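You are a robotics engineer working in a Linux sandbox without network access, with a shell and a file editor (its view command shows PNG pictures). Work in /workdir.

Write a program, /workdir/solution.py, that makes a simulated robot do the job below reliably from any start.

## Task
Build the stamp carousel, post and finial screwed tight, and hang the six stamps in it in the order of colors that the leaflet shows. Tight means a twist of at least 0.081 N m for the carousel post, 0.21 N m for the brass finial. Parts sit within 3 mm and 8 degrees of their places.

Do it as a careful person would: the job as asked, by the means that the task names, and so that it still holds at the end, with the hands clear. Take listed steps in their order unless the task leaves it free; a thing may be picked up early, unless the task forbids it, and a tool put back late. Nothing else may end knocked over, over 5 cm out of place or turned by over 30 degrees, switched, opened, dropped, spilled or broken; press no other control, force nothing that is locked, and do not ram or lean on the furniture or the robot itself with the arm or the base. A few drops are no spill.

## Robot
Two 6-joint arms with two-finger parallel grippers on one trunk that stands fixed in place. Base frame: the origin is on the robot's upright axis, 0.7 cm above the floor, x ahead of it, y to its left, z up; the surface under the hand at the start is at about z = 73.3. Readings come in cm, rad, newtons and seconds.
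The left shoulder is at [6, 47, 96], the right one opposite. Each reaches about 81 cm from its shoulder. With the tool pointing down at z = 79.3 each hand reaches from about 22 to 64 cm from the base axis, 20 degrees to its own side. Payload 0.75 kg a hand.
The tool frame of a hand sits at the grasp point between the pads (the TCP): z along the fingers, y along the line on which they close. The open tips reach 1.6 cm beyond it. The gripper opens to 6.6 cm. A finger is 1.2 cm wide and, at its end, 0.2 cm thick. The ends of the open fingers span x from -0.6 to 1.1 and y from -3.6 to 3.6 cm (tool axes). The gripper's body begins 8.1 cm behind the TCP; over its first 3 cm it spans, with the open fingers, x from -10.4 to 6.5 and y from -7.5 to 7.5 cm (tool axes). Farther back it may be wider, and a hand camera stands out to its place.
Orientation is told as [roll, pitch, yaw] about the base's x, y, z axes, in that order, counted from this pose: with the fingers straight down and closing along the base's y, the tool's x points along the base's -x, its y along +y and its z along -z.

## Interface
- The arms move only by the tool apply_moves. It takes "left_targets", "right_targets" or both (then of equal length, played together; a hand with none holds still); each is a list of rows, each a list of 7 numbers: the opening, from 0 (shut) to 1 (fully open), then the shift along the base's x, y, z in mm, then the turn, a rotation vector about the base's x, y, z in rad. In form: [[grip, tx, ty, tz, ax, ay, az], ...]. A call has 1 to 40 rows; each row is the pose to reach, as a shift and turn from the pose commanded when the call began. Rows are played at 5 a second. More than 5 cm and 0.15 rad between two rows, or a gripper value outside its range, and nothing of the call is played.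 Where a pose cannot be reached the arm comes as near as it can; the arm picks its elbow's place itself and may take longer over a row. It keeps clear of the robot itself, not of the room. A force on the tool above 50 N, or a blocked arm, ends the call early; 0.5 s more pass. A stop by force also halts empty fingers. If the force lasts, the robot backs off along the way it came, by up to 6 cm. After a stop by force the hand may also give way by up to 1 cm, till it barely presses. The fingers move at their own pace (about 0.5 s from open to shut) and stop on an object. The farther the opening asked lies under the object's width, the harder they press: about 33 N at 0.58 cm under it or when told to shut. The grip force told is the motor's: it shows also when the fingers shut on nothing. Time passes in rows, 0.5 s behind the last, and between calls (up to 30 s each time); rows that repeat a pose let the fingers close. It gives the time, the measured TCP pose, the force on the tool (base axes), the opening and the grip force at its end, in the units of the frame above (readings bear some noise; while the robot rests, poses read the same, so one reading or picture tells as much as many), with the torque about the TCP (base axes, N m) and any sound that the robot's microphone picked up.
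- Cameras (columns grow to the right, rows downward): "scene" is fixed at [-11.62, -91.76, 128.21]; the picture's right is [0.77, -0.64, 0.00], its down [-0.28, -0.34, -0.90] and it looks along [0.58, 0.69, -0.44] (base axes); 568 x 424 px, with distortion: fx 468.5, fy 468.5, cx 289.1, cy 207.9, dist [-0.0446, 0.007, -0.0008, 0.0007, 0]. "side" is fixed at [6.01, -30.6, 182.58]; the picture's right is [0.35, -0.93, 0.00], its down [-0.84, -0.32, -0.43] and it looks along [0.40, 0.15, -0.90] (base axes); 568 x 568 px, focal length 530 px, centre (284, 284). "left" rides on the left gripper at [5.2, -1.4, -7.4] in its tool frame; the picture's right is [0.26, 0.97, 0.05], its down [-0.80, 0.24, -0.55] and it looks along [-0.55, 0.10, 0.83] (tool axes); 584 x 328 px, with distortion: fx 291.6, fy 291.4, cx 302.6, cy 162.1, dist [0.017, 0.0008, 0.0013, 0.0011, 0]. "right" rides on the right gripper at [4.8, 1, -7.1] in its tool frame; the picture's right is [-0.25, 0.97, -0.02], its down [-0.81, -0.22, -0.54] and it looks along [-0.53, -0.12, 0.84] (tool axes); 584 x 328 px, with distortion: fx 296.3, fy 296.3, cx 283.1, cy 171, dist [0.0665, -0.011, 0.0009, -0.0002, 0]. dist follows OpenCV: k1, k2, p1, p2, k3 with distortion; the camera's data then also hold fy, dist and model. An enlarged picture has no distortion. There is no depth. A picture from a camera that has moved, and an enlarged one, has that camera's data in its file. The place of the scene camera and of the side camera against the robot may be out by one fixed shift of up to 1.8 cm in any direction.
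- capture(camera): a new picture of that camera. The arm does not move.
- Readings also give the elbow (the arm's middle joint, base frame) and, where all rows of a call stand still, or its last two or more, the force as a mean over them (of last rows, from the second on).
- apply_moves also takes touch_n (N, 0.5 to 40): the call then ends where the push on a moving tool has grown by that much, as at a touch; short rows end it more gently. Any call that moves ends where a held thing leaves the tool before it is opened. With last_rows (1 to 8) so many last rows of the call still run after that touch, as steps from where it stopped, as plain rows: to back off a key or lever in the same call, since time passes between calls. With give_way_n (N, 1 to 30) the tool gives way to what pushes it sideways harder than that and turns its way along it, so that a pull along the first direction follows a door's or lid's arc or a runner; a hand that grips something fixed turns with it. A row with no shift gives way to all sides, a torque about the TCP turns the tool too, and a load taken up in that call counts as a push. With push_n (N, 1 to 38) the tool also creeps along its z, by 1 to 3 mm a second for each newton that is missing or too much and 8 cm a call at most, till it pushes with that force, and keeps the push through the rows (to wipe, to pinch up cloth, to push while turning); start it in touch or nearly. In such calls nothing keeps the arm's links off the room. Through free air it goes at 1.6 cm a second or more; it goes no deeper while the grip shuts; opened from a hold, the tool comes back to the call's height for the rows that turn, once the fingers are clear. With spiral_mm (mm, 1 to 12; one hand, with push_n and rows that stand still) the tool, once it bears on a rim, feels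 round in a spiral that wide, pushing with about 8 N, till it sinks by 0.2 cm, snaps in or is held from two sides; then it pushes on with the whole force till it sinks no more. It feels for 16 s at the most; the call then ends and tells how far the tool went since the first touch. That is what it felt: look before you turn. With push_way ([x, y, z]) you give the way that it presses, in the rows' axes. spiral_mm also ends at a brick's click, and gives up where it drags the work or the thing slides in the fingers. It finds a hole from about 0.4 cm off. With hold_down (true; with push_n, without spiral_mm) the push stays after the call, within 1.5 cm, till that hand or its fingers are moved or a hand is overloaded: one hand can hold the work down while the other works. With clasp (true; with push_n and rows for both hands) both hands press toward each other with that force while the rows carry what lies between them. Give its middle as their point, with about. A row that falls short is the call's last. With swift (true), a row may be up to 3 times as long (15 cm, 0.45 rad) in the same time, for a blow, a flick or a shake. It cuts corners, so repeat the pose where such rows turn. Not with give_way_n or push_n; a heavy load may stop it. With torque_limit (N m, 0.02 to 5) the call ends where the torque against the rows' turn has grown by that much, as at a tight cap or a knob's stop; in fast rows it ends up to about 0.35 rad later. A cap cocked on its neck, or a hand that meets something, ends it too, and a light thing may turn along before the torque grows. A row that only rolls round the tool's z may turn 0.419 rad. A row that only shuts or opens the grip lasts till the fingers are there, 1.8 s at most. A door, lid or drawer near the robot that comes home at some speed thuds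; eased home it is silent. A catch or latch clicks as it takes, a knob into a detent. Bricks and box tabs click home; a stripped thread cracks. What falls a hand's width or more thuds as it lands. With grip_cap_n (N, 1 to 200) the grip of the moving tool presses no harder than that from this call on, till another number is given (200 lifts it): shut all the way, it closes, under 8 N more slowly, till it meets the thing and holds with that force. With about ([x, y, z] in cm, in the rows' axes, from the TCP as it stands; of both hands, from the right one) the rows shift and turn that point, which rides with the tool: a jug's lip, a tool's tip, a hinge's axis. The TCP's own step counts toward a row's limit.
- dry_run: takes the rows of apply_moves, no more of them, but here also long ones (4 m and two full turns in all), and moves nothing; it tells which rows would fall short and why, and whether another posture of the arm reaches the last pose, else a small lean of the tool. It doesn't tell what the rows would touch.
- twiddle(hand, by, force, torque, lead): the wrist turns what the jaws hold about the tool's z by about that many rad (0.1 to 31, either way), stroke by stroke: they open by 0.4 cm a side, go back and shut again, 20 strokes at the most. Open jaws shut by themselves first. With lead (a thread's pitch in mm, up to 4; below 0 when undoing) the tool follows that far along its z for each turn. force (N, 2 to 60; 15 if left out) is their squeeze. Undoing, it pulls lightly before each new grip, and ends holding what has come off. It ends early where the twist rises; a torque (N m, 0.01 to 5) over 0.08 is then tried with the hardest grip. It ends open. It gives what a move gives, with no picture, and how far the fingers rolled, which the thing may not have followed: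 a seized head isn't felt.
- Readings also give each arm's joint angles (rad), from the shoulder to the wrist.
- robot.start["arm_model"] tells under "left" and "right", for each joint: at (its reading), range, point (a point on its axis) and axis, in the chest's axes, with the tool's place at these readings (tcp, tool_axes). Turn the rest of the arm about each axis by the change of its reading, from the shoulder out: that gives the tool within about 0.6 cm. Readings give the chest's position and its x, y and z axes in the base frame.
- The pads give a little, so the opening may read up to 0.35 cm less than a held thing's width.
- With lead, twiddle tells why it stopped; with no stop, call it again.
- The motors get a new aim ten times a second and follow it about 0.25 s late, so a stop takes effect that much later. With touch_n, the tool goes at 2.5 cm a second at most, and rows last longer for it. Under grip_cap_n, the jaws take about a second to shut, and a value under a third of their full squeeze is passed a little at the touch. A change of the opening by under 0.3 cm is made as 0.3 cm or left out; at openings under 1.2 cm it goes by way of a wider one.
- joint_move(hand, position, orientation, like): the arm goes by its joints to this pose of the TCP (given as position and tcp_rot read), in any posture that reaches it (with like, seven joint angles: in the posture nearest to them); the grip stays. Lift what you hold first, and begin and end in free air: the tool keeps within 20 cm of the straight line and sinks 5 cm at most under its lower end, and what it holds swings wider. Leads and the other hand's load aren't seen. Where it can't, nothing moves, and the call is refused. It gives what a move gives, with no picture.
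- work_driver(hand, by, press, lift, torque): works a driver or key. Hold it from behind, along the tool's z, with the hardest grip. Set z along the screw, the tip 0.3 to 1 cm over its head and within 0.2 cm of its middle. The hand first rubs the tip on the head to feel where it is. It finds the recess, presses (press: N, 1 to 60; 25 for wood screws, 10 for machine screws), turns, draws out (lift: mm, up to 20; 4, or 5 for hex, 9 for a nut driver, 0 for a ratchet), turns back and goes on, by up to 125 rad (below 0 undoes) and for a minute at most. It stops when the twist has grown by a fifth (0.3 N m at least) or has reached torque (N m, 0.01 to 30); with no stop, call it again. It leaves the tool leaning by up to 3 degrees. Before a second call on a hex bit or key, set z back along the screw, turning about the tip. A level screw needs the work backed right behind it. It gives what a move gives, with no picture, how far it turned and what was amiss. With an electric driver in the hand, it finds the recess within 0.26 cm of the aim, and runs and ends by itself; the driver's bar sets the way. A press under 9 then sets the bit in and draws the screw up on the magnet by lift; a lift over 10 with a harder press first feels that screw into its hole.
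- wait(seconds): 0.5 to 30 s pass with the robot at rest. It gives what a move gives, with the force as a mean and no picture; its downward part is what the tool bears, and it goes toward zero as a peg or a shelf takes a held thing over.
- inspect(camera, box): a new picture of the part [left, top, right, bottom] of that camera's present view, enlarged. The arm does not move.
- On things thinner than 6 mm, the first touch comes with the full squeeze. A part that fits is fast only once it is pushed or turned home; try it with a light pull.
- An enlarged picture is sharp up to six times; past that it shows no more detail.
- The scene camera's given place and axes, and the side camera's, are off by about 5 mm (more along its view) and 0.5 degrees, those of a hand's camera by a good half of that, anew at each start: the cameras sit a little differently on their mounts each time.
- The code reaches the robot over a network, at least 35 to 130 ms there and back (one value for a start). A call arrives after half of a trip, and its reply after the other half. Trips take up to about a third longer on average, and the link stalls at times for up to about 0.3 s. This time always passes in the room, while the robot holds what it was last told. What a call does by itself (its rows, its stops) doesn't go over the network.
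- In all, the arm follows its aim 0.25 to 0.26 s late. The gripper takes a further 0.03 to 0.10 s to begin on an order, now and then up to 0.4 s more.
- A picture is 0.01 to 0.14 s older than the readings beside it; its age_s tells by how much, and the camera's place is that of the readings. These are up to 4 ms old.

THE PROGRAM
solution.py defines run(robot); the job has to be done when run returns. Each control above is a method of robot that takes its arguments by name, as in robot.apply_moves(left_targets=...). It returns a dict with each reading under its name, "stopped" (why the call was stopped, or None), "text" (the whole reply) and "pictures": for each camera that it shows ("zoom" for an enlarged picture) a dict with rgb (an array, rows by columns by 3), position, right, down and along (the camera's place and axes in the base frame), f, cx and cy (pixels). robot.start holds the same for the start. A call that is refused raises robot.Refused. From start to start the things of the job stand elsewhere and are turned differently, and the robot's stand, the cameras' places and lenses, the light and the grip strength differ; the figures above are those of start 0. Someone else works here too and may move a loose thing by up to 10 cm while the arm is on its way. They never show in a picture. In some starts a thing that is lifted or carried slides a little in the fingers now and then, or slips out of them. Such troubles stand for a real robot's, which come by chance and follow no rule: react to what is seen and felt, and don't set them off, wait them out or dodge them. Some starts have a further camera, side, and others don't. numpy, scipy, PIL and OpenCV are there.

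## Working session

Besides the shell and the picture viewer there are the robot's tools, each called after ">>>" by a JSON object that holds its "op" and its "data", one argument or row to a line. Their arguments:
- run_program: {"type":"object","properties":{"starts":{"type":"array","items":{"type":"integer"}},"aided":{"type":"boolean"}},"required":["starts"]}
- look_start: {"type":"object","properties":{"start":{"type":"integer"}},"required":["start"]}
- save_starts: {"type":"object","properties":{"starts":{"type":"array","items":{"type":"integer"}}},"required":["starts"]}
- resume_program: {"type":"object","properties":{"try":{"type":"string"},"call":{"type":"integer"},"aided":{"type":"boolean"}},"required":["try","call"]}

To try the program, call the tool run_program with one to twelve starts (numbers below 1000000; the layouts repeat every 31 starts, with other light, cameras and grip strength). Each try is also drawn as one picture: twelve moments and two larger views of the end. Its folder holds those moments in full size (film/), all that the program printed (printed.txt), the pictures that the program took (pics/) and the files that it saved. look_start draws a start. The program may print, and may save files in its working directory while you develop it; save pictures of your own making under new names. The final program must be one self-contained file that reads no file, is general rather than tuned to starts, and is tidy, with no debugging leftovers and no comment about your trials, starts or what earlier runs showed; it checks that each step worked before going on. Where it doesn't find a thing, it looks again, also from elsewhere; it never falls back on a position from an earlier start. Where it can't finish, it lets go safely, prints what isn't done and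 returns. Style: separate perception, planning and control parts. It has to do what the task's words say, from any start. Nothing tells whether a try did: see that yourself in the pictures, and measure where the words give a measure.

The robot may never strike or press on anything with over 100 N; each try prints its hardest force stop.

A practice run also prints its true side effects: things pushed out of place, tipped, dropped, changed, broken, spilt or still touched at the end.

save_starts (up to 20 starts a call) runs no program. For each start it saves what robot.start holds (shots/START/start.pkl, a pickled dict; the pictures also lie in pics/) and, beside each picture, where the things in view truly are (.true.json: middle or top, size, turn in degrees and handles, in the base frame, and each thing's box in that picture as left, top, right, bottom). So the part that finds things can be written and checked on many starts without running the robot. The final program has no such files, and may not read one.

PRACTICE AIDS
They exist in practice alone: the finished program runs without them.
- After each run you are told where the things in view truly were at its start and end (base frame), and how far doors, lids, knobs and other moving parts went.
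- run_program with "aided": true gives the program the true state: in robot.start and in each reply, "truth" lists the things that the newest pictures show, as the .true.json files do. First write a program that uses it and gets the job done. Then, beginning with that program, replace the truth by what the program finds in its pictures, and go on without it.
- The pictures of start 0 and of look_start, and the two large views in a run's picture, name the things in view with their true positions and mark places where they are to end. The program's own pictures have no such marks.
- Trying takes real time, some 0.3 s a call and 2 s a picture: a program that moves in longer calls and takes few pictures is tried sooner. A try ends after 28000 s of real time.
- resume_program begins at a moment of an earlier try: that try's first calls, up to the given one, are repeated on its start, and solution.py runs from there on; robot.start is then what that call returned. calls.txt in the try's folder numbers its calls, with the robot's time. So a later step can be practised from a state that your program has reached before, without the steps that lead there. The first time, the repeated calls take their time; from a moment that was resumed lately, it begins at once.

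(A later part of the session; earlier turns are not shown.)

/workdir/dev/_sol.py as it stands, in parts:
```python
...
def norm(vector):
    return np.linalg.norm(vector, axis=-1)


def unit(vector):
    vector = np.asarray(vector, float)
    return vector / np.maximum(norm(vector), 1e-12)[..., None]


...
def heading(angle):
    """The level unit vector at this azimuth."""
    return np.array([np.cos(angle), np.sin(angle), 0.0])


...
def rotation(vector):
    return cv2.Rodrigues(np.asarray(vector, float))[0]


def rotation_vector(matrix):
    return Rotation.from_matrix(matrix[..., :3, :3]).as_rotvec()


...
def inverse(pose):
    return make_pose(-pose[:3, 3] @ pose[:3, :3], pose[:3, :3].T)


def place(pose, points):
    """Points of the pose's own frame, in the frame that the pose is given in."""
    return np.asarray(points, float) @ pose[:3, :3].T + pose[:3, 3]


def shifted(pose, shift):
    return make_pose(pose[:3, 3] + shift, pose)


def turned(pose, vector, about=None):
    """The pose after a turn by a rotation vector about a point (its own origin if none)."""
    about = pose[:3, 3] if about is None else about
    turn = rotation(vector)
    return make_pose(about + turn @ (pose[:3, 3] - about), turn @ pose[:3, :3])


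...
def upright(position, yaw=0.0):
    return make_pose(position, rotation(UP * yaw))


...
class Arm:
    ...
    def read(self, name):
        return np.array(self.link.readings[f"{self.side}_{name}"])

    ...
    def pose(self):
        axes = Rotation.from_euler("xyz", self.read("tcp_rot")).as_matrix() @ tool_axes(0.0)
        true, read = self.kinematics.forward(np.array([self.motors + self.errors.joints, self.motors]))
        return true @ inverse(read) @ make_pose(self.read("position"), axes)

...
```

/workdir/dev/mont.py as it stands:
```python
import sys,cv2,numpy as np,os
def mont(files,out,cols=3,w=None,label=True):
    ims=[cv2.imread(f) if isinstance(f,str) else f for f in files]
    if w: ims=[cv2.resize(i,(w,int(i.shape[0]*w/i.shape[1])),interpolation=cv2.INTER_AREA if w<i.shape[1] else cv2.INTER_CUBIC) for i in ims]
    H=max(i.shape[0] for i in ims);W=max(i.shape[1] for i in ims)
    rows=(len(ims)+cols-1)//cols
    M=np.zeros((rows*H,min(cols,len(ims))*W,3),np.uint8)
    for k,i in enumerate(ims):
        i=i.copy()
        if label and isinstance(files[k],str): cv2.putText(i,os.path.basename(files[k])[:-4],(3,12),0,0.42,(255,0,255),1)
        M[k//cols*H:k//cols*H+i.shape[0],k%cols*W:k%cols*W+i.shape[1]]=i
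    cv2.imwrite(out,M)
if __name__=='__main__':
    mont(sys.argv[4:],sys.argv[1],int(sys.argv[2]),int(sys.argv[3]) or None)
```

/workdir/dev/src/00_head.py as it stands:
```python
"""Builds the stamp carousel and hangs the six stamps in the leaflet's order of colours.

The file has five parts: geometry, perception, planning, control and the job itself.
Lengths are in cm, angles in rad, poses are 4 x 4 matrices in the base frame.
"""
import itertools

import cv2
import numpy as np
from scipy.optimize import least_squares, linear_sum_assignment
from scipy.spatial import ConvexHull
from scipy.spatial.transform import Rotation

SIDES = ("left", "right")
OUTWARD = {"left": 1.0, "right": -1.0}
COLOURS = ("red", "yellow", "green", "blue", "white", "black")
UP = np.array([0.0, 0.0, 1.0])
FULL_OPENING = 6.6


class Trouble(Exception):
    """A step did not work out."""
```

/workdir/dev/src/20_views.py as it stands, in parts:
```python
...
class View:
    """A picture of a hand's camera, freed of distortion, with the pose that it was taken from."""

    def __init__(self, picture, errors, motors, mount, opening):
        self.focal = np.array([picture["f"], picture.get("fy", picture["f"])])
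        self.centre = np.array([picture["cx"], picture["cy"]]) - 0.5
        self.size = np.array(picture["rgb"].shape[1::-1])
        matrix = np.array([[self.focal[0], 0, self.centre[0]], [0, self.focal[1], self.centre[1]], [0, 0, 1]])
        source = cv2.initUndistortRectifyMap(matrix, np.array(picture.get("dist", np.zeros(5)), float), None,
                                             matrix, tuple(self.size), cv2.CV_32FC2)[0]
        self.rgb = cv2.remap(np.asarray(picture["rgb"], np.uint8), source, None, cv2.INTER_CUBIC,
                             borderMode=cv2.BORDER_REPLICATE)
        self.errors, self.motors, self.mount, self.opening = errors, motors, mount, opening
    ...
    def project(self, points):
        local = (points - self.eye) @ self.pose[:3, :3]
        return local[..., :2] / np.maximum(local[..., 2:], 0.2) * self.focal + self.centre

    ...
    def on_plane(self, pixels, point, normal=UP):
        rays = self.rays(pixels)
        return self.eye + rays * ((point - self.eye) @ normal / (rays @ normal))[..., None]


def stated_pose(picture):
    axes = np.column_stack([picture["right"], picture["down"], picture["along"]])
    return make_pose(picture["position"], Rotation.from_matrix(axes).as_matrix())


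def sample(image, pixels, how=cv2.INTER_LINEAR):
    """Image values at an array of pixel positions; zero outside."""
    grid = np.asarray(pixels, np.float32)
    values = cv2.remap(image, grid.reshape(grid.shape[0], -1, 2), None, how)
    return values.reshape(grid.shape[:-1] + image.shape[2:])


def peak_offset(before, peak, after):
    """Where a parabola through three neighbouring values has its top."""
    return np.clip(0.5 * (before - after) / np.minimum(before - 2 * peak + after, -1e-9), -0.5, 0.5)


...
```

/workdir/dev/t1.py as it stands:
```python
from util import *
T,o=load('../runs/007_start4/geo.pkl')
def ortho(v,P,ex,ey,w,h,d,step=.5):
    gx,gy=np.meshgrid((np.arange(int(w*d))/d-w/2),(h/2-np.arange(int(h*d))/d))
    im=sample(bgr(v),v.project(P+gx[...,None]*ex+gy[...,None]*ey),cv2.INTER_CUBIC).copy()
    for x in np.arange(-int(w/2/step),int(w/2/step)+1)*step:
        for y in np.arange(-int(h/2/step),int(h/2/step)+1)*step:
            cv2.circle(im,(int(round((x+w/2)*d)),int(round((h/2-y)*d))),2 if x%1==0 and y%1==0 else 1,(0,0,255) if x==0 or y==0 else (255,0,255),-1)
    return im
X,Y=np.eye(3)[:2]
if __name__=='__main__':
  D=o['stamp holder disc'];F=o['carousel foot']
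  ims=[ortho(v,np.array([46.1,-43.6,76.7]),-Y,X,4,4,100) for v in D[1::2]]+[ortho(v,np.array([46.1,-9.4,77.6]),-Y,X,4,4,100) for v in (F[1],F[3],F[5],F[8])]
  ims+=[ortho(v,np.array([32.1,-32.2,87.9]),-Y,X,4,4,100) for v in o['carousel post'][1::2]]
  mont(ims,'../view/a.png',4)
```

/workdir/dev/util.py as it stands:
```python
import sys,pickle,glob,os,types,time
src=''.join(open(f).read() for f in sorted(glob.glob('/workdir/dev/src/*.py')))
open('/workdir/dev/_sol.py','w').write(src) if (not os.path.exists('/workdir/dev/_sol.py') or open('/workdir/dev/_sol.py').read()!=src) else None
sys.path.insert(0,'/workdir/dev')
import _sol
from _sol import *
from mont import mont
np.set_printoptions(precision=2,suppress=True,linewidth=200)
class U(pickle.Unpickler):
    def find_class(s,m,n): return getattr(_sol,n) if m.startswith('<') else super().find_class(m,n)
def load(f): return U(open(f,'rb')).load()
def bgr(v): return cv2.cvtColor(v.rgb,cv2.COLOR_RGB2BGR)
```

View /workdir/view/a.png

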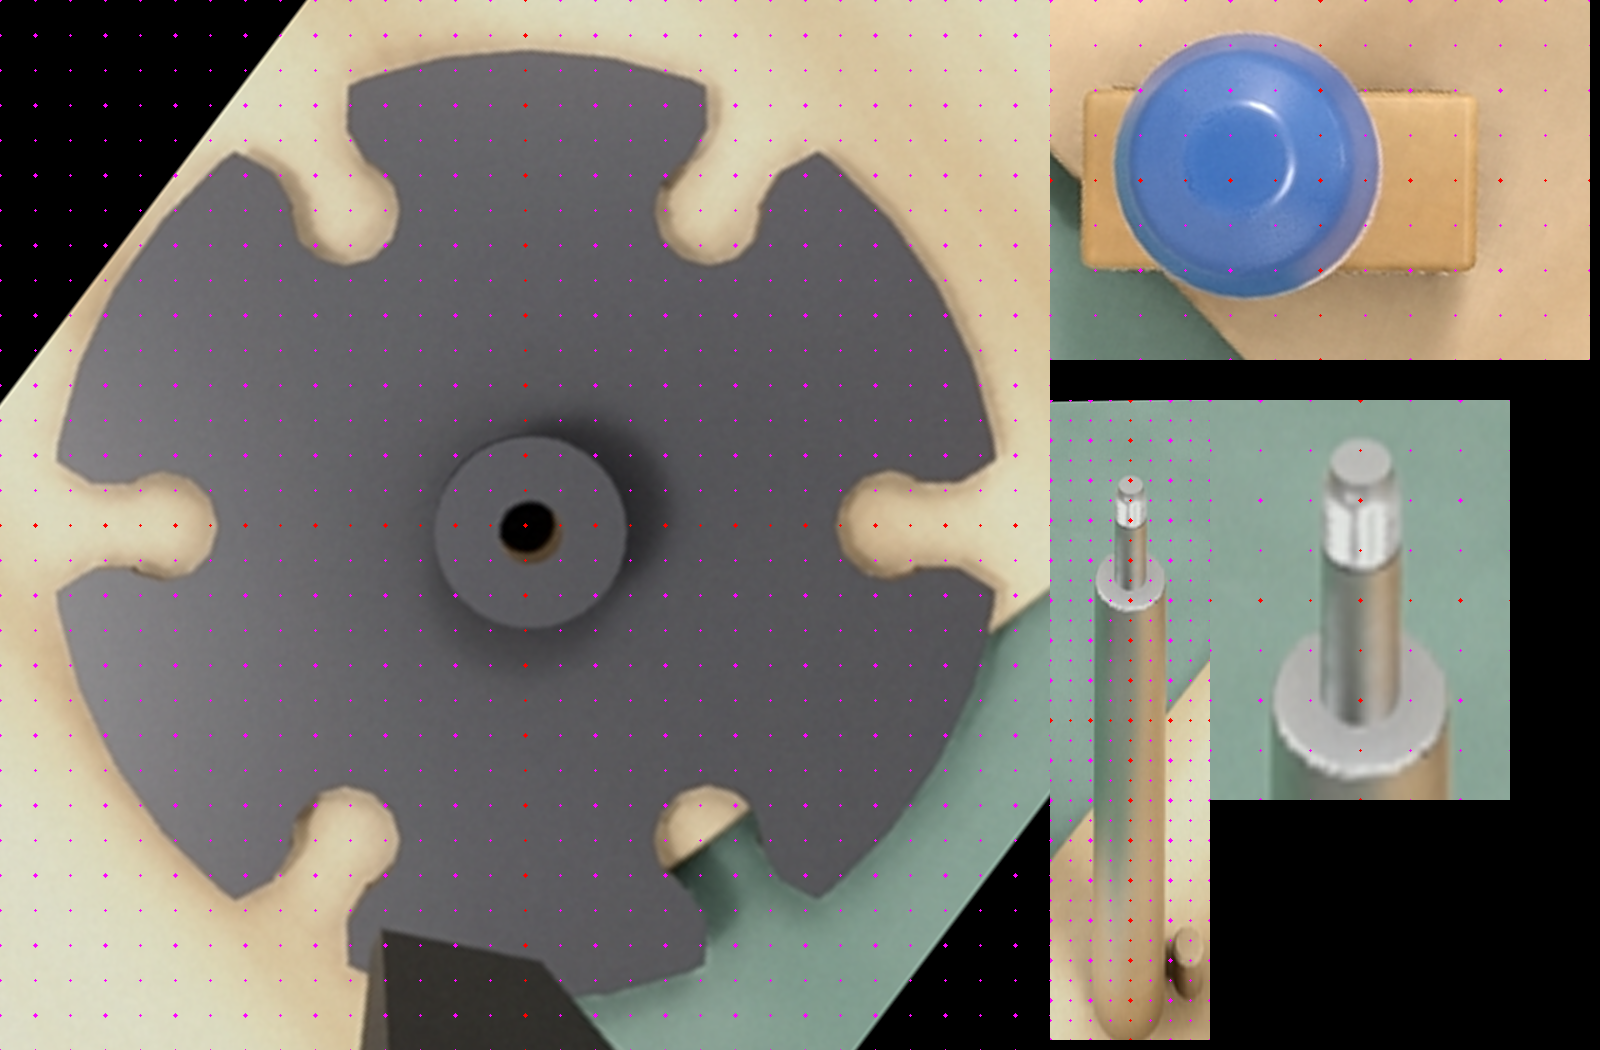

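```bash
cd /workdir/dev; cat > t2.py <<'E'
from t1 import *
ims=[]
for P,w,a,b,own in o['grip']:
    d=(a.eye-P[:3,3])@P[:3,:3];print(w,d)
    ex=P[:3,0] if abs(d[1])>abs(d[0]) else P[:3,1]
    ims.append(ortho(a,place(P,[0,0,-8]),ex,-P[:3,2],32,24,25,1))
mont(ims,'../view/a.png',2)
ims=[]
for P,w,a,b,own in o['grip'][1:3]:
    d=(a.eye-P[:3,3])@P[:3,:3]
    ex=P[:3,0] if abs(d[1])>abs(d[0]) else P[:3,1]
    ims.append(ortho(b,place(P,[0,np.sign(d[1])*(abs(d[1])>abs(d[0])),-3]),ex,-P[:3,2],10,11,75,.5))
mont(ims+[bgr(g[4]) for g in o['grip'][:2]],'../view/b.png',2)
E
python3 t2.py
```

```text
6.6 [ -0.3   37.69 -10.73]
2.01 [ 0.38 37.94 -9.96]
2.01 [-37.96   0.38  -9.19]
2.01 [-27.34  26.   -10.7 ]
```

View /workdir/view/a.png

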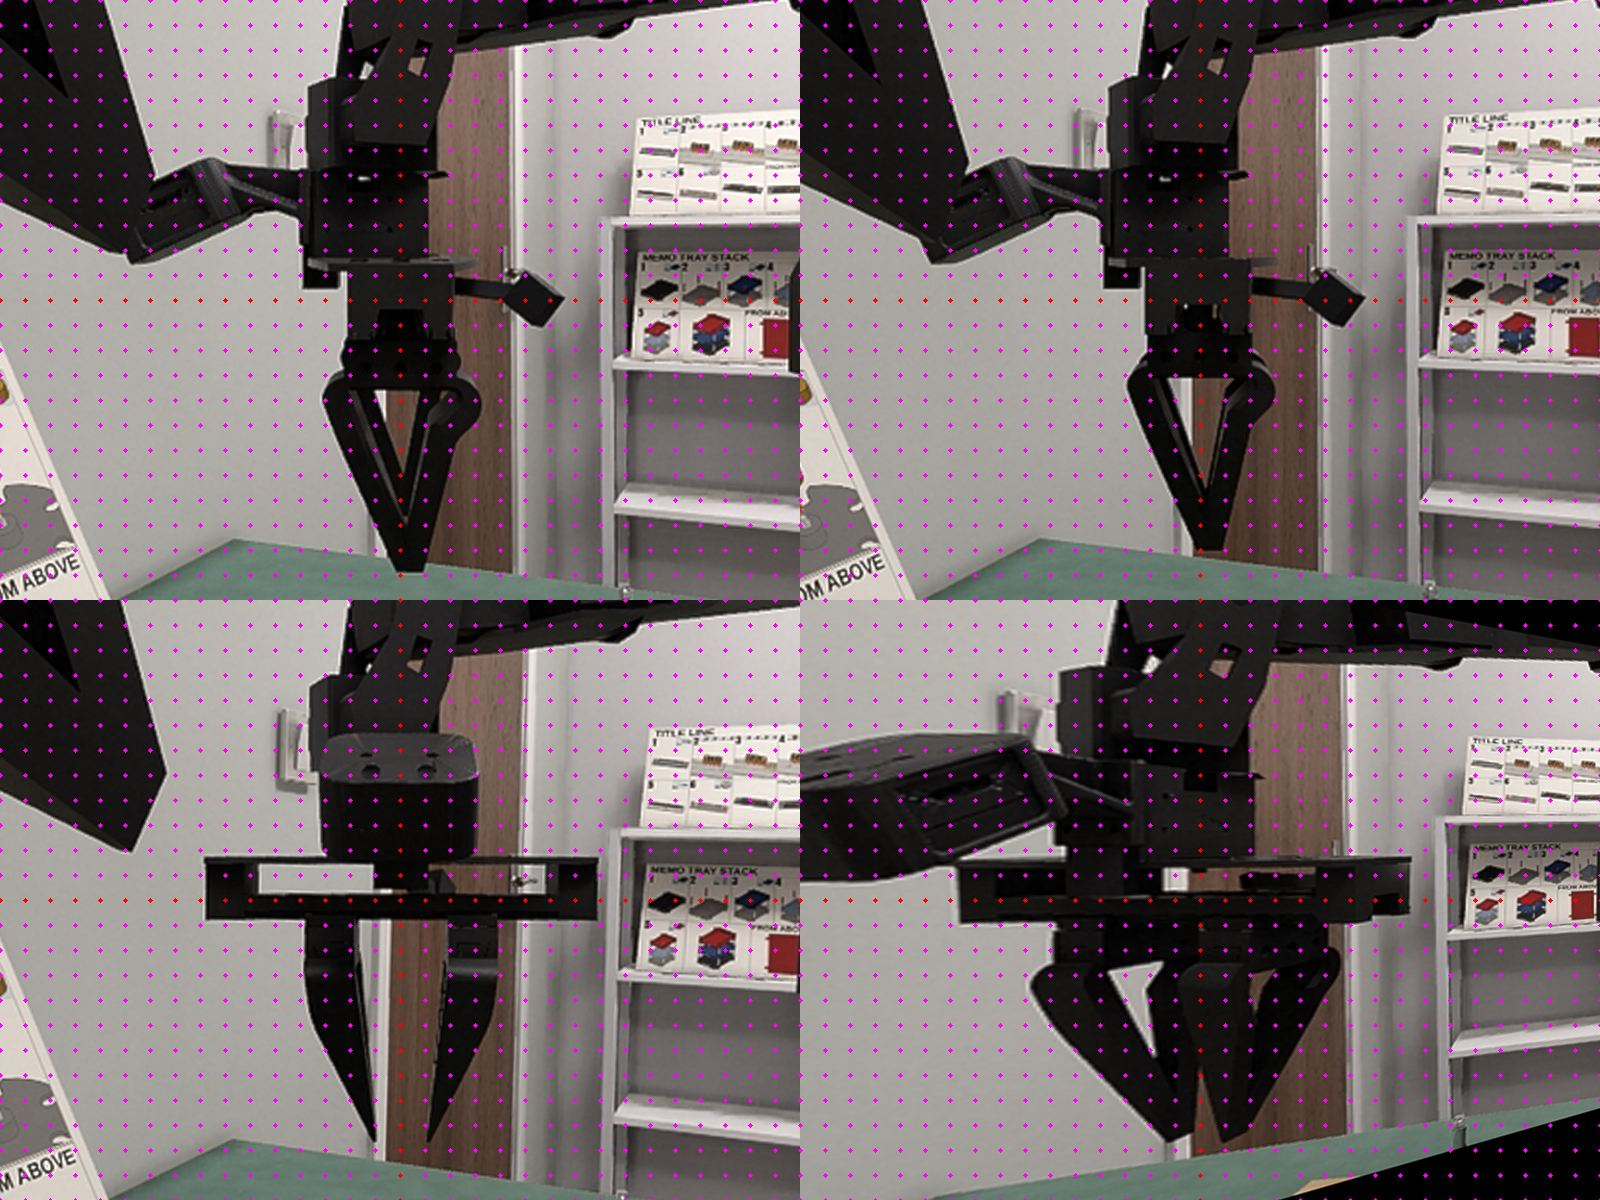

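View /workdir/view/b.png

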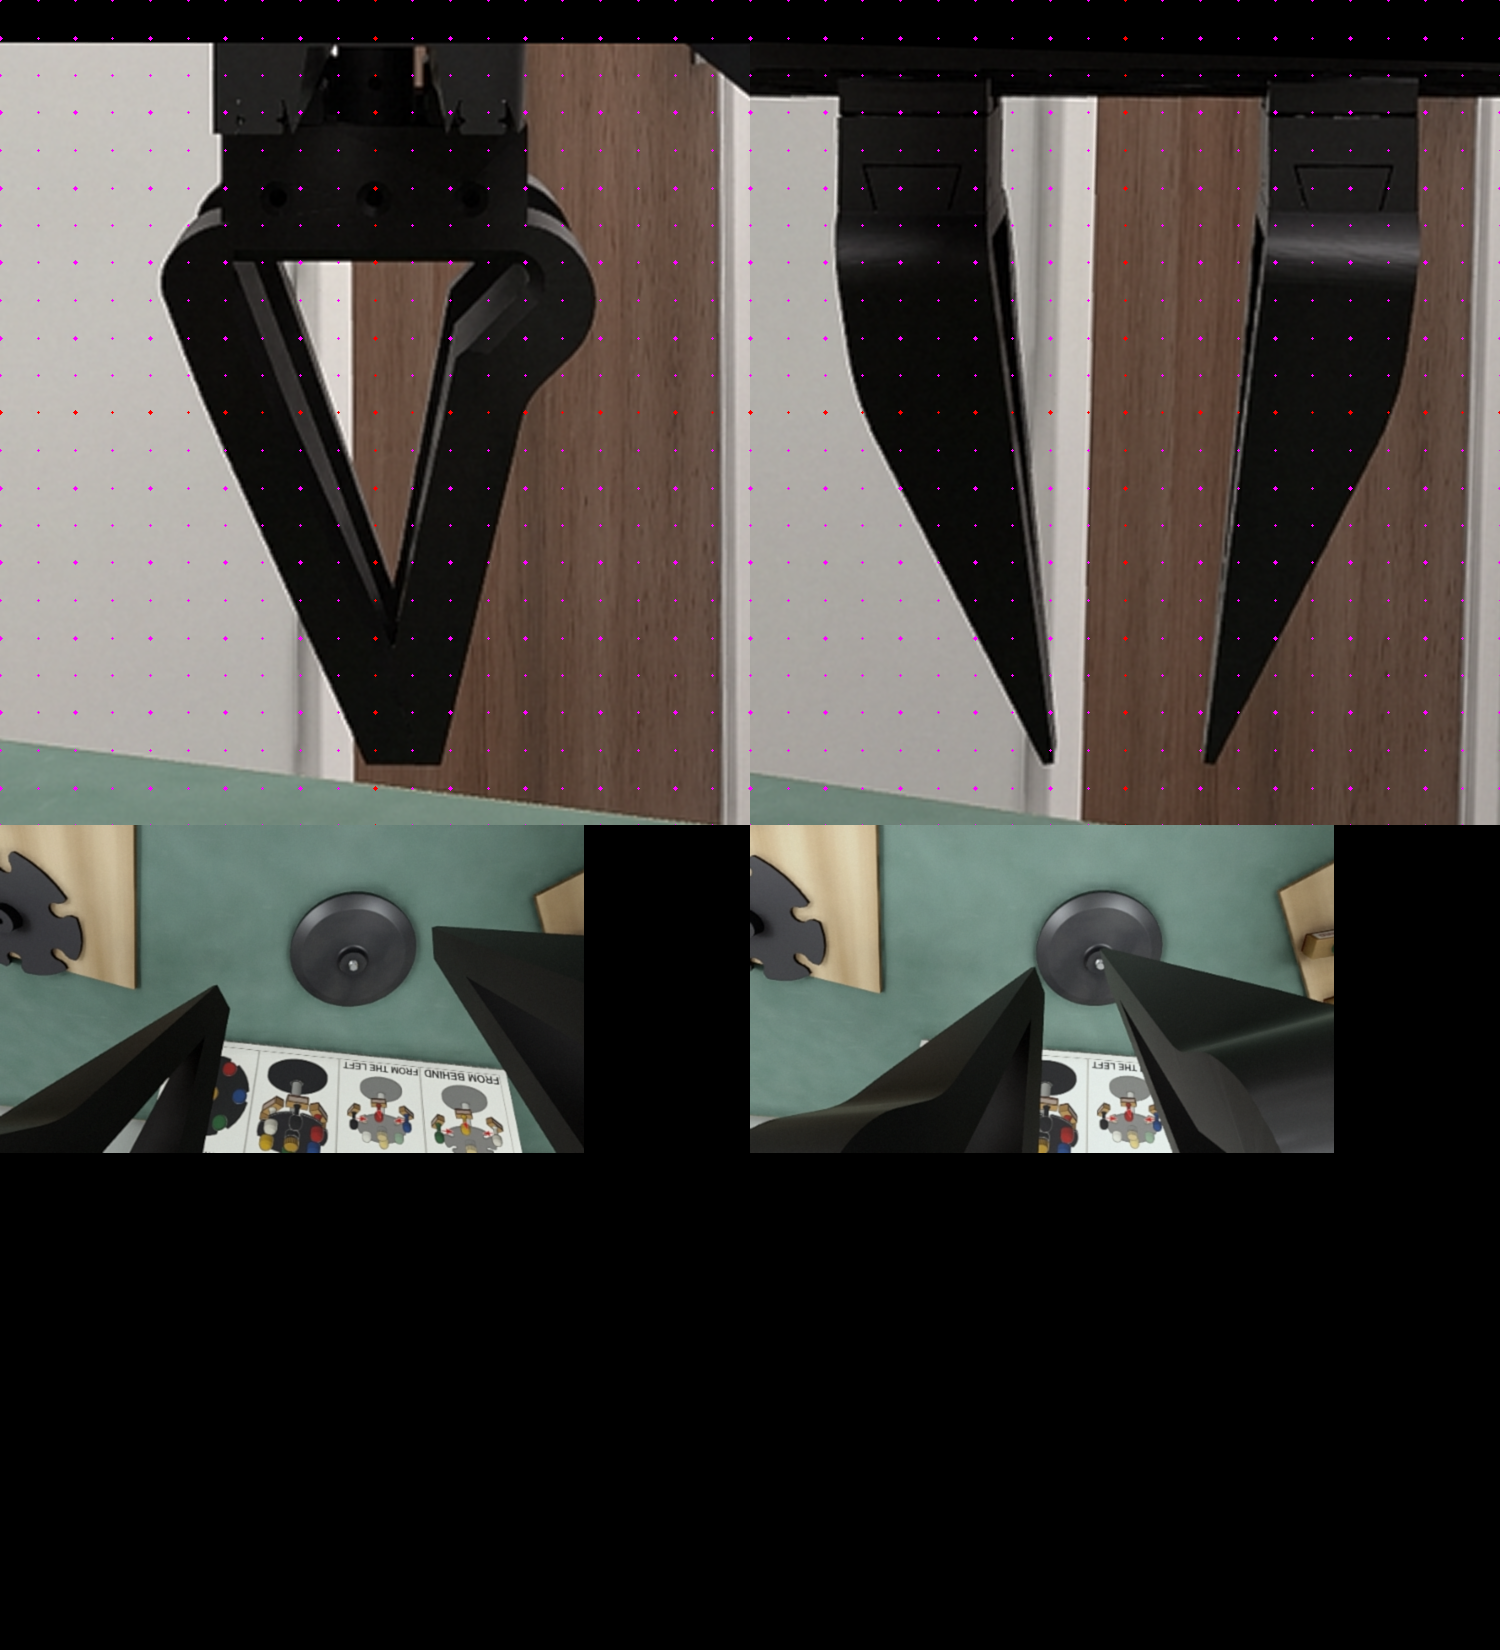

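```bash
cd /workdir/dev; cat > src/15_shapes.py <<'E'
# ======================================================================================
# Geometry: the shapes of the parts and of the hand
# ======================================================================================

class Solid:
    """A union of convex pieces, each given by its corners."""

    def __init__(self, pieces):
        planes = [np.unique(ConvexHull(piece).equations.round(4), axis=0) for piece in pieces]
        self.corners = np.vstack(pieces)
        self.planes = np.vstack(planes)
        self.firsts = np.cumsum([0] + [len(own) for own in planes[:-1]])

    def _heights(self, points):
        return points @ self.planes[:, :3].T + self.planes[:, 3]

    def distance(self, points):
        """A lower bound of each point's distance from the solid; negative inside."""
        return np.maximum.reduceat(self._heights(points), self.firsts, axis=-1).min(axis=-1)

    def hides(self, eye, points, margin):
        """Whether the solid, grown by the margin, lies between the eye and each point."""
        here, there = self._heights(points) - margin, self._heights(eye) - margin
        crossing = here / np.where(here == there, 1.0, here - there)
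        enters = np.where(here > 0, np.where(there < 0, crossing, 2.0), 0.0)
        leaves = np.where((here <= 0) & (there > 0), crossing, 1.0)
        return (np.maximum.reduceat(enters, self.firsts, axis=-1)
                < np.minimum.reduceat(leaves, self.firsts, axis=-1)).any(axis=-1)


def box(xs, ys, zs):
    return np.array(list(itertools.product(xs, ys, zs)), float)


@functools.lru_cache(maxsize=None)
def hand_solid(opening):
    """The gripper in its tool frame."""
    sections = [(1.62, -0.15, 0.9, 0.0, 0.2), (-3.1, -2.2, 2.05, 0.5, 2.6),
                (-4.5, -2.85, 2.95, 0.65, 2.85), (-7.2, -2.1, 2.1, 0.8, 2.85)]
    fingers = [np.vstack([box((x0, x1), side * (opening / 2 + np.array([y0, y1])), [z])
                          for z, x0, x1, y0, y1 in run])
               for side in (-1, 1) for run in (sections[:2], sections[1:])]
    return Solid(fingers + [box((-1.9, 1.9), (-7.6, 7.6), (-9.7, -7.2)), box((-4, 2.5), (-3, 3), (-22, -8.4)),
                            box((-10.8, -4), (-2.5, 2.5), (-13.8, -9.4))])


HAND_CAMERA = Solid([box((2, 6.7), (-2.6, 2.6), (-9.4, -6.8))])


def circle(count):
    angles = np.arange(count) * 2 * np.pi / count
    return np.column_stack([np.cos(angles), np.sin(angles)])


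def loft(outline, profile):
    """Rings of points: an outline, scaled and raised by each (factor, height) of the profile."""
    return np.array([[(factor * x, factor * y, z) for x, y in outline] for factor, z in profile])


def lathe(*profile):
    return loft(circle(72 if max(radius for radius, _ in profile) > 3 else 36), profile)


def slab(length, width, low, high):
    return loft(np.array([(1, 1), (-1, 1), (-1, -1), (1, -1)]) * [length / 2, width / 2], [(1, low), (1, high)])


class Shape:
    """A part at its usual size, about its z axis with its underside at z = 0."""

    def __init__(self, *lofts):
        edges = []
        for rings in lofts:
            onward = np.roll(rings, -1, axis=1)
            walls = unit(np.cross((onward - rings)[:-1], np.diff(rings, axis=0)))
            cap = np.tile(UP, (1, rings.shape[1], 1))
            faces = np.vstack([-cap, walls, cap])
            edges += [np.stack([rings, onward, faces[:-1], faces[1:]], axis=2),
                      np.stack([rings[:-1], rings[1:], np.roll(walls, 1, axis=1), walls], axis=2)]
        self.starts, self.ends, *self.faces = np.vstack([own.reshape(-1, 4, 3) for own in edges]).swapaxes(0, 1)
        self.sharp = np.sum(self.faces[0] * self.faces[1], axis=1) < 0.5
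        coarse = [rings[:, ::3 if rings.shape[1] > 4 else 1] for rings in lofts if len(rings) > 1]
        self.solid = Solid([rings.reshape(-1, 3) for rings in coarse])
        self.height = self.starts[:, 2].max()
        self.radius = norm(self.starts[:, :2]).max()
        dense = np.vstack([self.starts + share * (self.ends - self.starts) for share in np.linspace(0, 1, 16)])
        self.skin = dense[np.unique(np.round(dense / 0.7), axis=0, return_index=True)[1]]

    def edges_seen(self, eye):
        """The starts and ends of the edges that face the eye, and which of them are on the outline."""
        one, other = (np.sum((eye - self.starts) * faces, axis=1) > 0 for faces in self.faces)
        seen = (one != other) | (one & self.sharp)
        return self.starts[seen], self.ends[seen], (one != other)[seen]


SEAT_RADIUS, DISC_RADIUS, PLATE_TOP, HUB_TOP = 5.2, 6.8, 0.4, 1.6
BOSS_TOP, POST_SHOULDER, KNOB_UNDERSIDE = 2.4, 10.5, 4.3


def disc_outline():
    half = [(SEAT_RADIUS + 0.76 * np.cos(a), 0.76 * np.sin(a)) for a in np.radians([167, 141, 115, 89, 52])]
    half += [(6.2, 0.6)] + [DISC_RADIUS * heading(a)[:2] for a in np.radians([8, 14, 20, 27])]
    sector = np.vstack([np.array(half[::-1]) * [1, -1], half])
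    return np.vstack([sector @ rotation(UP * k * np.pi / 3)[:2, :2].T for k in range(6)])


SHAPES = {
    "foot": Shape(lathe((6.25, 0), (6.25, 0.6), (5.0, 1.2), (1.5, 1.6)), lathe((1.4, 1.6), (1.2, BOSS_TOP)),
                  lathe((0.4, BOSS_TOP), (0.4, 2.9), (0.29, 3.1))),
    "post": Shape(lathe((0.9, 0), (0.9, POST_SHOULDER - 0.08), (0.82, POST_SHOULDER)),
                  lathe((0.4, POST_SHOULDER), (0.4, 12.6), (0.29, 12.8)), lathe((0.42, 0))),
    "disc": Shape(loft(disc_outline(), [(1, 0), (1, PLATE_TOP)]), lathe((1.3, PLATE_TOP), (1.3, HUB_TOP)),
                  lathe((0.43, HUB_TOP)), lathe((0.43, 0))),
    "finial": Shape(lathe((0.9, 0), (0.9, 0.3)), lathe((1.38, 0.3), (1.38, 1.6), (1.15, 1.85), (0.3, 2.0)),
                    lathe((0.42, 0))),
    "stamp": Shape(slab(4.2, 1.8, 0, 0.3), slab(4.36, 1.96, 0.32, 1.68), slab(3.9, 2.0, 0.45, 1.55),
                   lathe((0.8, 1.7), (0.5, 2.2)), lathe((0.5, 2.2), (0.5, KNOB_UNDERSIDE)),
                   lathe((1.1, KNOB_UNDERSIDE), (1.25, 4.6), (1.25, 5.75), (0.97, 6.4), (0.48, 6.7))),
}


class Thing:
    """A part of the job; its pose is None while it is not known."""

    def __init__(self, name, scale=1.0, pose=None):
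        self.name, self.scale, self.pose = name, scale, pose
        self.kind = "stamp" if name in COLOURS else name
        self.shape = SHAPES[self.kind]

    def __str__(self):
        return f"the {self.name} stamp" if self.kind == "stamp" else f"the {self.name}"

    def at(self, pose):
        return Thing(self.name, self.scale, pose)

    def points(self, own):
        return place(self.pose, np.asarray(own) * self.scale)

    def own(self, points):
        return place(inverse(self.pose), points) / self.scale

    def level(self, height):
        """The point of its axis at this height of the shape."""
        return self.points(UP * height)

    @property
    def middle(self):
        return self.level(self.shape.height / 2)

    @property
    def skin(self):
        return self.points(self.shape.skin)

    @property
    def reach(self):
        return self.scale * np.hypot(self.shape.radius, self.shape.height / 2)

    def hides(self, eye, points, margin):
        return self.shape.solid.hides(self.own(eye), self.own(points), margin)


E
cat > src/25_fit.py <<'E'
# ======================================================================================
# Perception: fitting a shape to the edges in pictures
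# ======================================================================================

def in_sight(view, points, others):
    """Which points the picture shows, clear of its border, the fingers and other things."""
    pixels = view.project(points)
    clear = ((pixels > 4) & (pixels < view.size - 5)).all(axis=1)
    to_tool = inverse(view.tool)
    clear &= ~hand_solid(round(view.opening, 1)).hides(place(to_tool, view.eye), place(to_tool, points), 0.12)
    for other in others:
        if norm(np.cross(unit(points - view.eye), other.middle - view.eye)).min() < other.reach + 0.5:
            clear &= ~other.hides(view.eye, points, 0.08)
    return clear


class EdgeProbes:
    """Short lines across a thing's expected edges in one picture, and the edges that they meet."""

    HALF = 22

    def __init__(self, view, thing, others, count):
        starts, ends, outline = thing.shape.edges_seen(thing.own(view.eye))
        starts, ends = thing.points(starts), thing.points(ends)
        spans = view.project(ends) - view.project(starts)
        way = np.r_[0, np.cumsum(np.minimum(norm(spans), 600))]
        stations = np.interp((np.arange(count) + 0.5) / count * way[-1], way, np.arange(len(way)))
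        edge = stations.astype(int)
        points = starts[edge] + (stations - edge)[:, None] * (ends - starts)[edge]
        bare = ~thing.hides(view.eye, points, -0.04)
        keep = bare & in_sight(view, points, others)
        self.share = keep.sum() / max(bare.sum(), 1)
        self.view, self.points, self.outline = view, points[keep], outline[edge[keep]]
        self.along = unit(spans[edge[keep]])
        self.across = self.along[:, ::-1] * [1, -1]
        self.pixels = view.project(self.points)
        self.density = view.focal[0] / norm(thing.middle - view.eye)
        slopes = np.column_stack([np.sum((view.project(self.points + 0.01 * axis) - self.pixels) * self.across, axis=1)
                                  for axis in np.eye(3)]) / 0.01
        lever = self.points - thing.pose[:3, 3]
        self.jacobian = np.column_stack([slopes, np.cross(lever, slopes), np.sum(lever * slopes, axis=1)])
        self.step = self.strength = self.fine = None

    def feel(self, reach):
        """Looks for edges up to `reach` pixels to either side."""
        self.step = max(reach / self.HALF, 0.7)
        offsets = np.arange(-self.HALF - 2, self.HALF + 3) * self.step
        lines = self.pixels[:, None] + offsets[:, None] * self.across[:, None]
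        image = self.view.softened(self.step)
        sideways = max(self.step, 1.5) * self.along[:, None]
        before, middle, after = (sample(image, lines + k * sideways) for k in (-1, 0, 1))
        mean = (before + middle + after) / 3
        rise = norm(mean[:, 2:] - mean[:, :-2])
        slant = norm(after - before)[:, 2:-2] * self.step / max(self.step, 1.5)
        low, top, high = rise[:, :-2], rise[:, 1:-1], rise[:, 2:]
        contrast = np.maximum(top - 1.5 * slant, 0) * (top > low) * (top >= high)
        self.strength = (contrast ** 2 / (contrast ** 2 + 7.0 ** 2)
                         * (0.6 + 0.4 * top / np.maximum(top.max(axis=1, keepdims=True), 1e-6))).astype(np.float32)
        self.fine = (np.arange(-self.HALF, self.HALF + 1) + peak_offset(low, top, high)) * self.step


class Fit:
    """A thing's pose (and size) fitted to pictures.

    `spread` tells how far the guess may be out: three shifts and three turns in `axes`, and the size.
    `quality` is the share of the outline in sight that lies on edges, `seen` how many whole outlines are in sight.
    """

    VIEW_ERROR = 0.05

    def __init__(self, guess, views, spread, others=(), axes=np.eye(3), count=160):
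        self.thing, self.views, self.others, self.count = guess.at(guess.pose), views, others, count
        self.basis = np.eye(7)
        self.basis[:3, :3] = self.basis[3:6, 3:6] = axes[:3, :3]
        self.basis *= spread
        self.moved = np.zeros(7)
        self.quality = self.seen = 0.0
        self.qualities = {}

    def solve(self, shares=(1.0, 0.4, 0.12, 0.04)):
        dice = np.random.default_rng(0)
        for share in shares:
            probes = [EdgeProbes(view, self.thing, self.others, self.count) for view in self.views
                      if view.shows(self.thing.middle, -self.thing.reach)]
            probes = [own for own in probes if len(own.points) >= 8]
            if not probes:
                self.quality = self.seen = 0.0
                break
            self._improve(probes, share, dice)
        return self

    def _improve(self, probes, share, dice):
        blocks = []
        for k, own in enumerate(probes):
            block = np.zeros((len(own.points), 7 + 2 * len(probes)))
            block[:, :7] = own.jacobian @ self.basis
            block[:, 7 + 2 * k:9 + 2 * k] = own.across * own.density * self.VIEW_ERROR * (len(probes) > 1)
            own.feel(2.2 * share * np.percentile(norm(block[:, :7]), 80) + 0.1 * own.density)
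            blocks.append(block)
        jacobian = np.vstack(blocks)
        strength, fine = np.vstack([own.strength for own in probes]), np.vstack([own.fine for own in probes])
        steps = np.concatenate([np.full(len(own.points), own.step) for own in probes])
        blur = np.concatenate([np.full(len(own.points), max(0.7 * own.step, 0.015 * own.density)) for own in probes])
        outline = np.concatenate([own.outline for own in probes])
        weights = np.where(outline, 0.25, 0.12)
        prior = np.r_[self.moved, np.zeros(2 * len(probes))]
        change = np.zeros(len(prior))
        change[:7] = self._search(jacobian[:, :7] / steps[:, None], strength * weights[:, None], share, dice)
        for width in (3.0, 2.4, 1.9, 1.5, 1.2, 1.0):
            off = fine - (jacobian @ change)[:, None]
            pull = strength * np.exp(-0.5 * (off / (width * blur[:, None])) ** 2)
            trust = weights / (pull.sum(axis=1) + 0.15) / (width * blur) ** 2
            change += np.linalg.solve((jacobian.T * trust * pull.sum(axis=1)) @ jacobian + np.eye(len(prior)),
                                      jacobian.T @ (trust * np.sum(pull * off, axis=1)) - prior - change)
        hits = np.max(strength * (abs(off) < 2 * blur[:, None]), axis=1)
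        self.quality = np.sum(hits * outline) / max(outline.sum(), 1)
        self.seen = sum(own.share for own in probes)
        self.moved += change[:7]
        step = self.basis @ change[:7]
        self.thing.pose = shifted(turned(self.thing.pose, step[3:6]), step[:3])
        self.thing.scale *= 1 + step[6]

    def _search(self, jacobian, strength, share, dice):
        """The change that lays most probes on edges, by ever narrower random search."""
        best, rows = np.zeros((1, 7)), np.arange(len(strength)) * strength.shape[1]
        for size, width in ((1.0, 2.5), (0.4, 1.6), (0.15, 1.1)):
            gain = np.minimum(cv2.GaussianBlur(strength, (13, 1), width) * 2.5 * width, strength.max(axis=1)[:, None])
            gain[:, [0, -1]] = 0
            tries = np.vstack([best, best[dice.integers(len(best), size=300)] + dice.normal(0, size * share, (300, 7))])
            columns = np.clip(tries @ jacobian.T + EdgeProbes.HALF + 0.5, 0, 2 * EdgeProbes.HALF).astype(int)
            scores = 2 * gain.ravel()[rows + columns].sum(axis=1) - 0.5 * np.sum((tries + self.moved) ** 2, axis=1)
            best = tries[np.argsort(-scores)[:6]]
        return best[0]


E
python3 - <<'E'
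import re
s=open('src/00_head.py').read().replace('import itertools','import functools\nimport itertools');open('src/00_head.py','w').write(s)
s=open('src/20_views.py').read()
s=s.replace('''        return self.eye + rays * ((point - self.eye) @ normal / (rays @ normal))[..., None]
''','''        return self.eye + rays * ((point - self.eye) @ normal / (rays @ normal))[..., None]

    def shows(self, point, margin=0.0):
        """Whether a point is inside the picture's frame, by a margin in cm."""
        depth, pixel = (point - self.eye) @ self.pose[:3, 2], self.project(point)
        return depth > 2 and min(*pixel, *(self.size - pixel)) > margin * self.focal[0] / depth

    def softened(self, pixels):
        """The picture with its dark tones spread out, blurred to suit steps of so many pixels."""
        return cv2.GaussianBlur(cv2.LUT(self.rgb, self.TONES), (0, 0), max(0.7, 0.5 * pixels))
''').replace('''with the pose that it was taken from."""
''','''with the pose that it was taken from."""

    TONES = (20 * np.sqrt(np.arange(256) + 12.0)).astype(np.float32)
''')
open('src/20_views.py','w').write(s)
E
cat >> util.py <<'E'
def draw(v,things,im=None,k=1,col=(255,0,255)):
    im=cv2.resize(bgr(v),None,fx=k,fy=k,interpolation=cv2.INTER_CUBIC) if im is None else im
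    for t in things:
        if t.pose is None or not v.shows(t.middle,-t.reach): continue
        p=EdgeProbes(v,t,[o for o in things if o is not t and o.pose is not None],200)
        for u,o in zip(p.pixels,p.outline): cv2.circle(im,tuple(np.round(((u+.5)*k-.5)*16).astype(int)),10,col if o else (255,255,0),-1,cv2.LINE_AA,4)
    return im
def crop(v,things,t,px=400,f=1.15):
    u=v.project(t.middle);h=f*t.reach*v.focal[0]/norm(t.middle-v.eye);k=px/(2*h)
    M=np.array([[k,0,px/2-k*u[0]],[0,k,px/2-k*u[1]]]);im=cv2.warpAffine(bgr(v),M,(px,px),flags=cv2.INTER_CUBIC)
    for t in things:
        if t.pose is None or not v.shows(t.middle,-t.reach): continue
        p=EdgeProbes(v,t,[o for o in things if o is not t and o.pose is not None],200)
        for x,o in zip(p.pixels,p.outline): cv2.circle(im,tuple(np.round((M@np.r_[x,1])*16).astype(int)),14,(255,0,255) if o else (255,255,0),-1,cv2.LINE_AA,4)
    return im
NAMES={'carousel foot':'foot','carousel post':'post','stamp holder disc':'disc','brass finial':'finial',**{c+' office stamp':c for c in COLOURS}}
E
cat > t2.py <<'E'
from util import *
T,o=load('../runs/007_start4/geo.pkl')
ims=[]
for k,V in o.items():
    if k=='grip':continue
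    t=T[k];g=Thing(NAMES[k],1.,upright([*t['centre'][:2],t['foot_top_z'][0]],np.radians(t['yaw'])))
    for VV in (V[0::2],V[1::2]):
        t0=time.time();f=Fit(g,VV[:4],[.5,.5,.3,.01,.01,.15,.02]).solve();P=f.thing.pose
        print(k,'%.2f q%.2f seen%.1f'%(time.time()-t0,f.quality,f.seen),P[:3,3]-g.pose[:3,3],np.degrees(rotation_vector(P@inverse(g.pose))),'%.3f'%f.thing.scale)
    ims+=[crop(v,[f.thing],f.thing,520,.95) for v in (VV[2],VV[3])]
mont(ims[:6],'../view/a.png',3);mont(ims[6:],'../view/b.png',3)
E
python3 t2.py
```

```text
carousel foot 0.09 q0.76 seen4.0 [ 0.03 -0.29 -0.04] [ 0.12  0.22 -0.38] 0.992
carousel foot 0.08 q0.68 seen3.6 [ 0.05 -0.28 -0.07] [ 0.23 -0.08 -2.05] 0.995
stamp holder disc 0.08 q0.87 seen3.9 [-0.2  -0.31 -0.21] [-0.05  0.34  0.02] 0.999
stamp holder disc 0.08 q0.89 seen3.9 [-0.2  -0.31 -0.22] [-0.03  0.32  0.01] 1.001
carousel post 0.08 q0.62 seen4.0 [-0.15 -0.24 -0.08] [0.06 0.4  0.63] 0.994
carousel post 0.08 q0.69 seen4.0 [-0.16 -0.24 -0.12] [ 0.05  0.38 -1.23] 0.996
brass finial 0.06 q0.83 seen4.0 [-0.18 -0.22 -0.15] [ 0.05 -0.   -0.99] 0.973
brass finial 0.07 q0.70 seen4.0 [-0.2  -0.22 -0.1 ] [-0.22  1.25 -1.43] 0.976
blue office stamp 0.07 q0.67 seen4.0 [ 0.23 -0.33 -0.16] [ 0.08  0.32 -0.53] 0.991
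blue office stamp 0.07 q0.73 seen4.0 [ 0.22 -0.33 -0.12] [ 0.13  0.38 -0.62] 0.996
green office stamp 0.08 q0.65 seen4.0 [ 0.11 -0.26 -0.12] [0.28 0.01 0.3 ] 0.991
green office stamp 0.07 q0.72 seen4.0 [ 0.1  -0.27 -0.13] [0.21 0.33 0.01] 0.998
```

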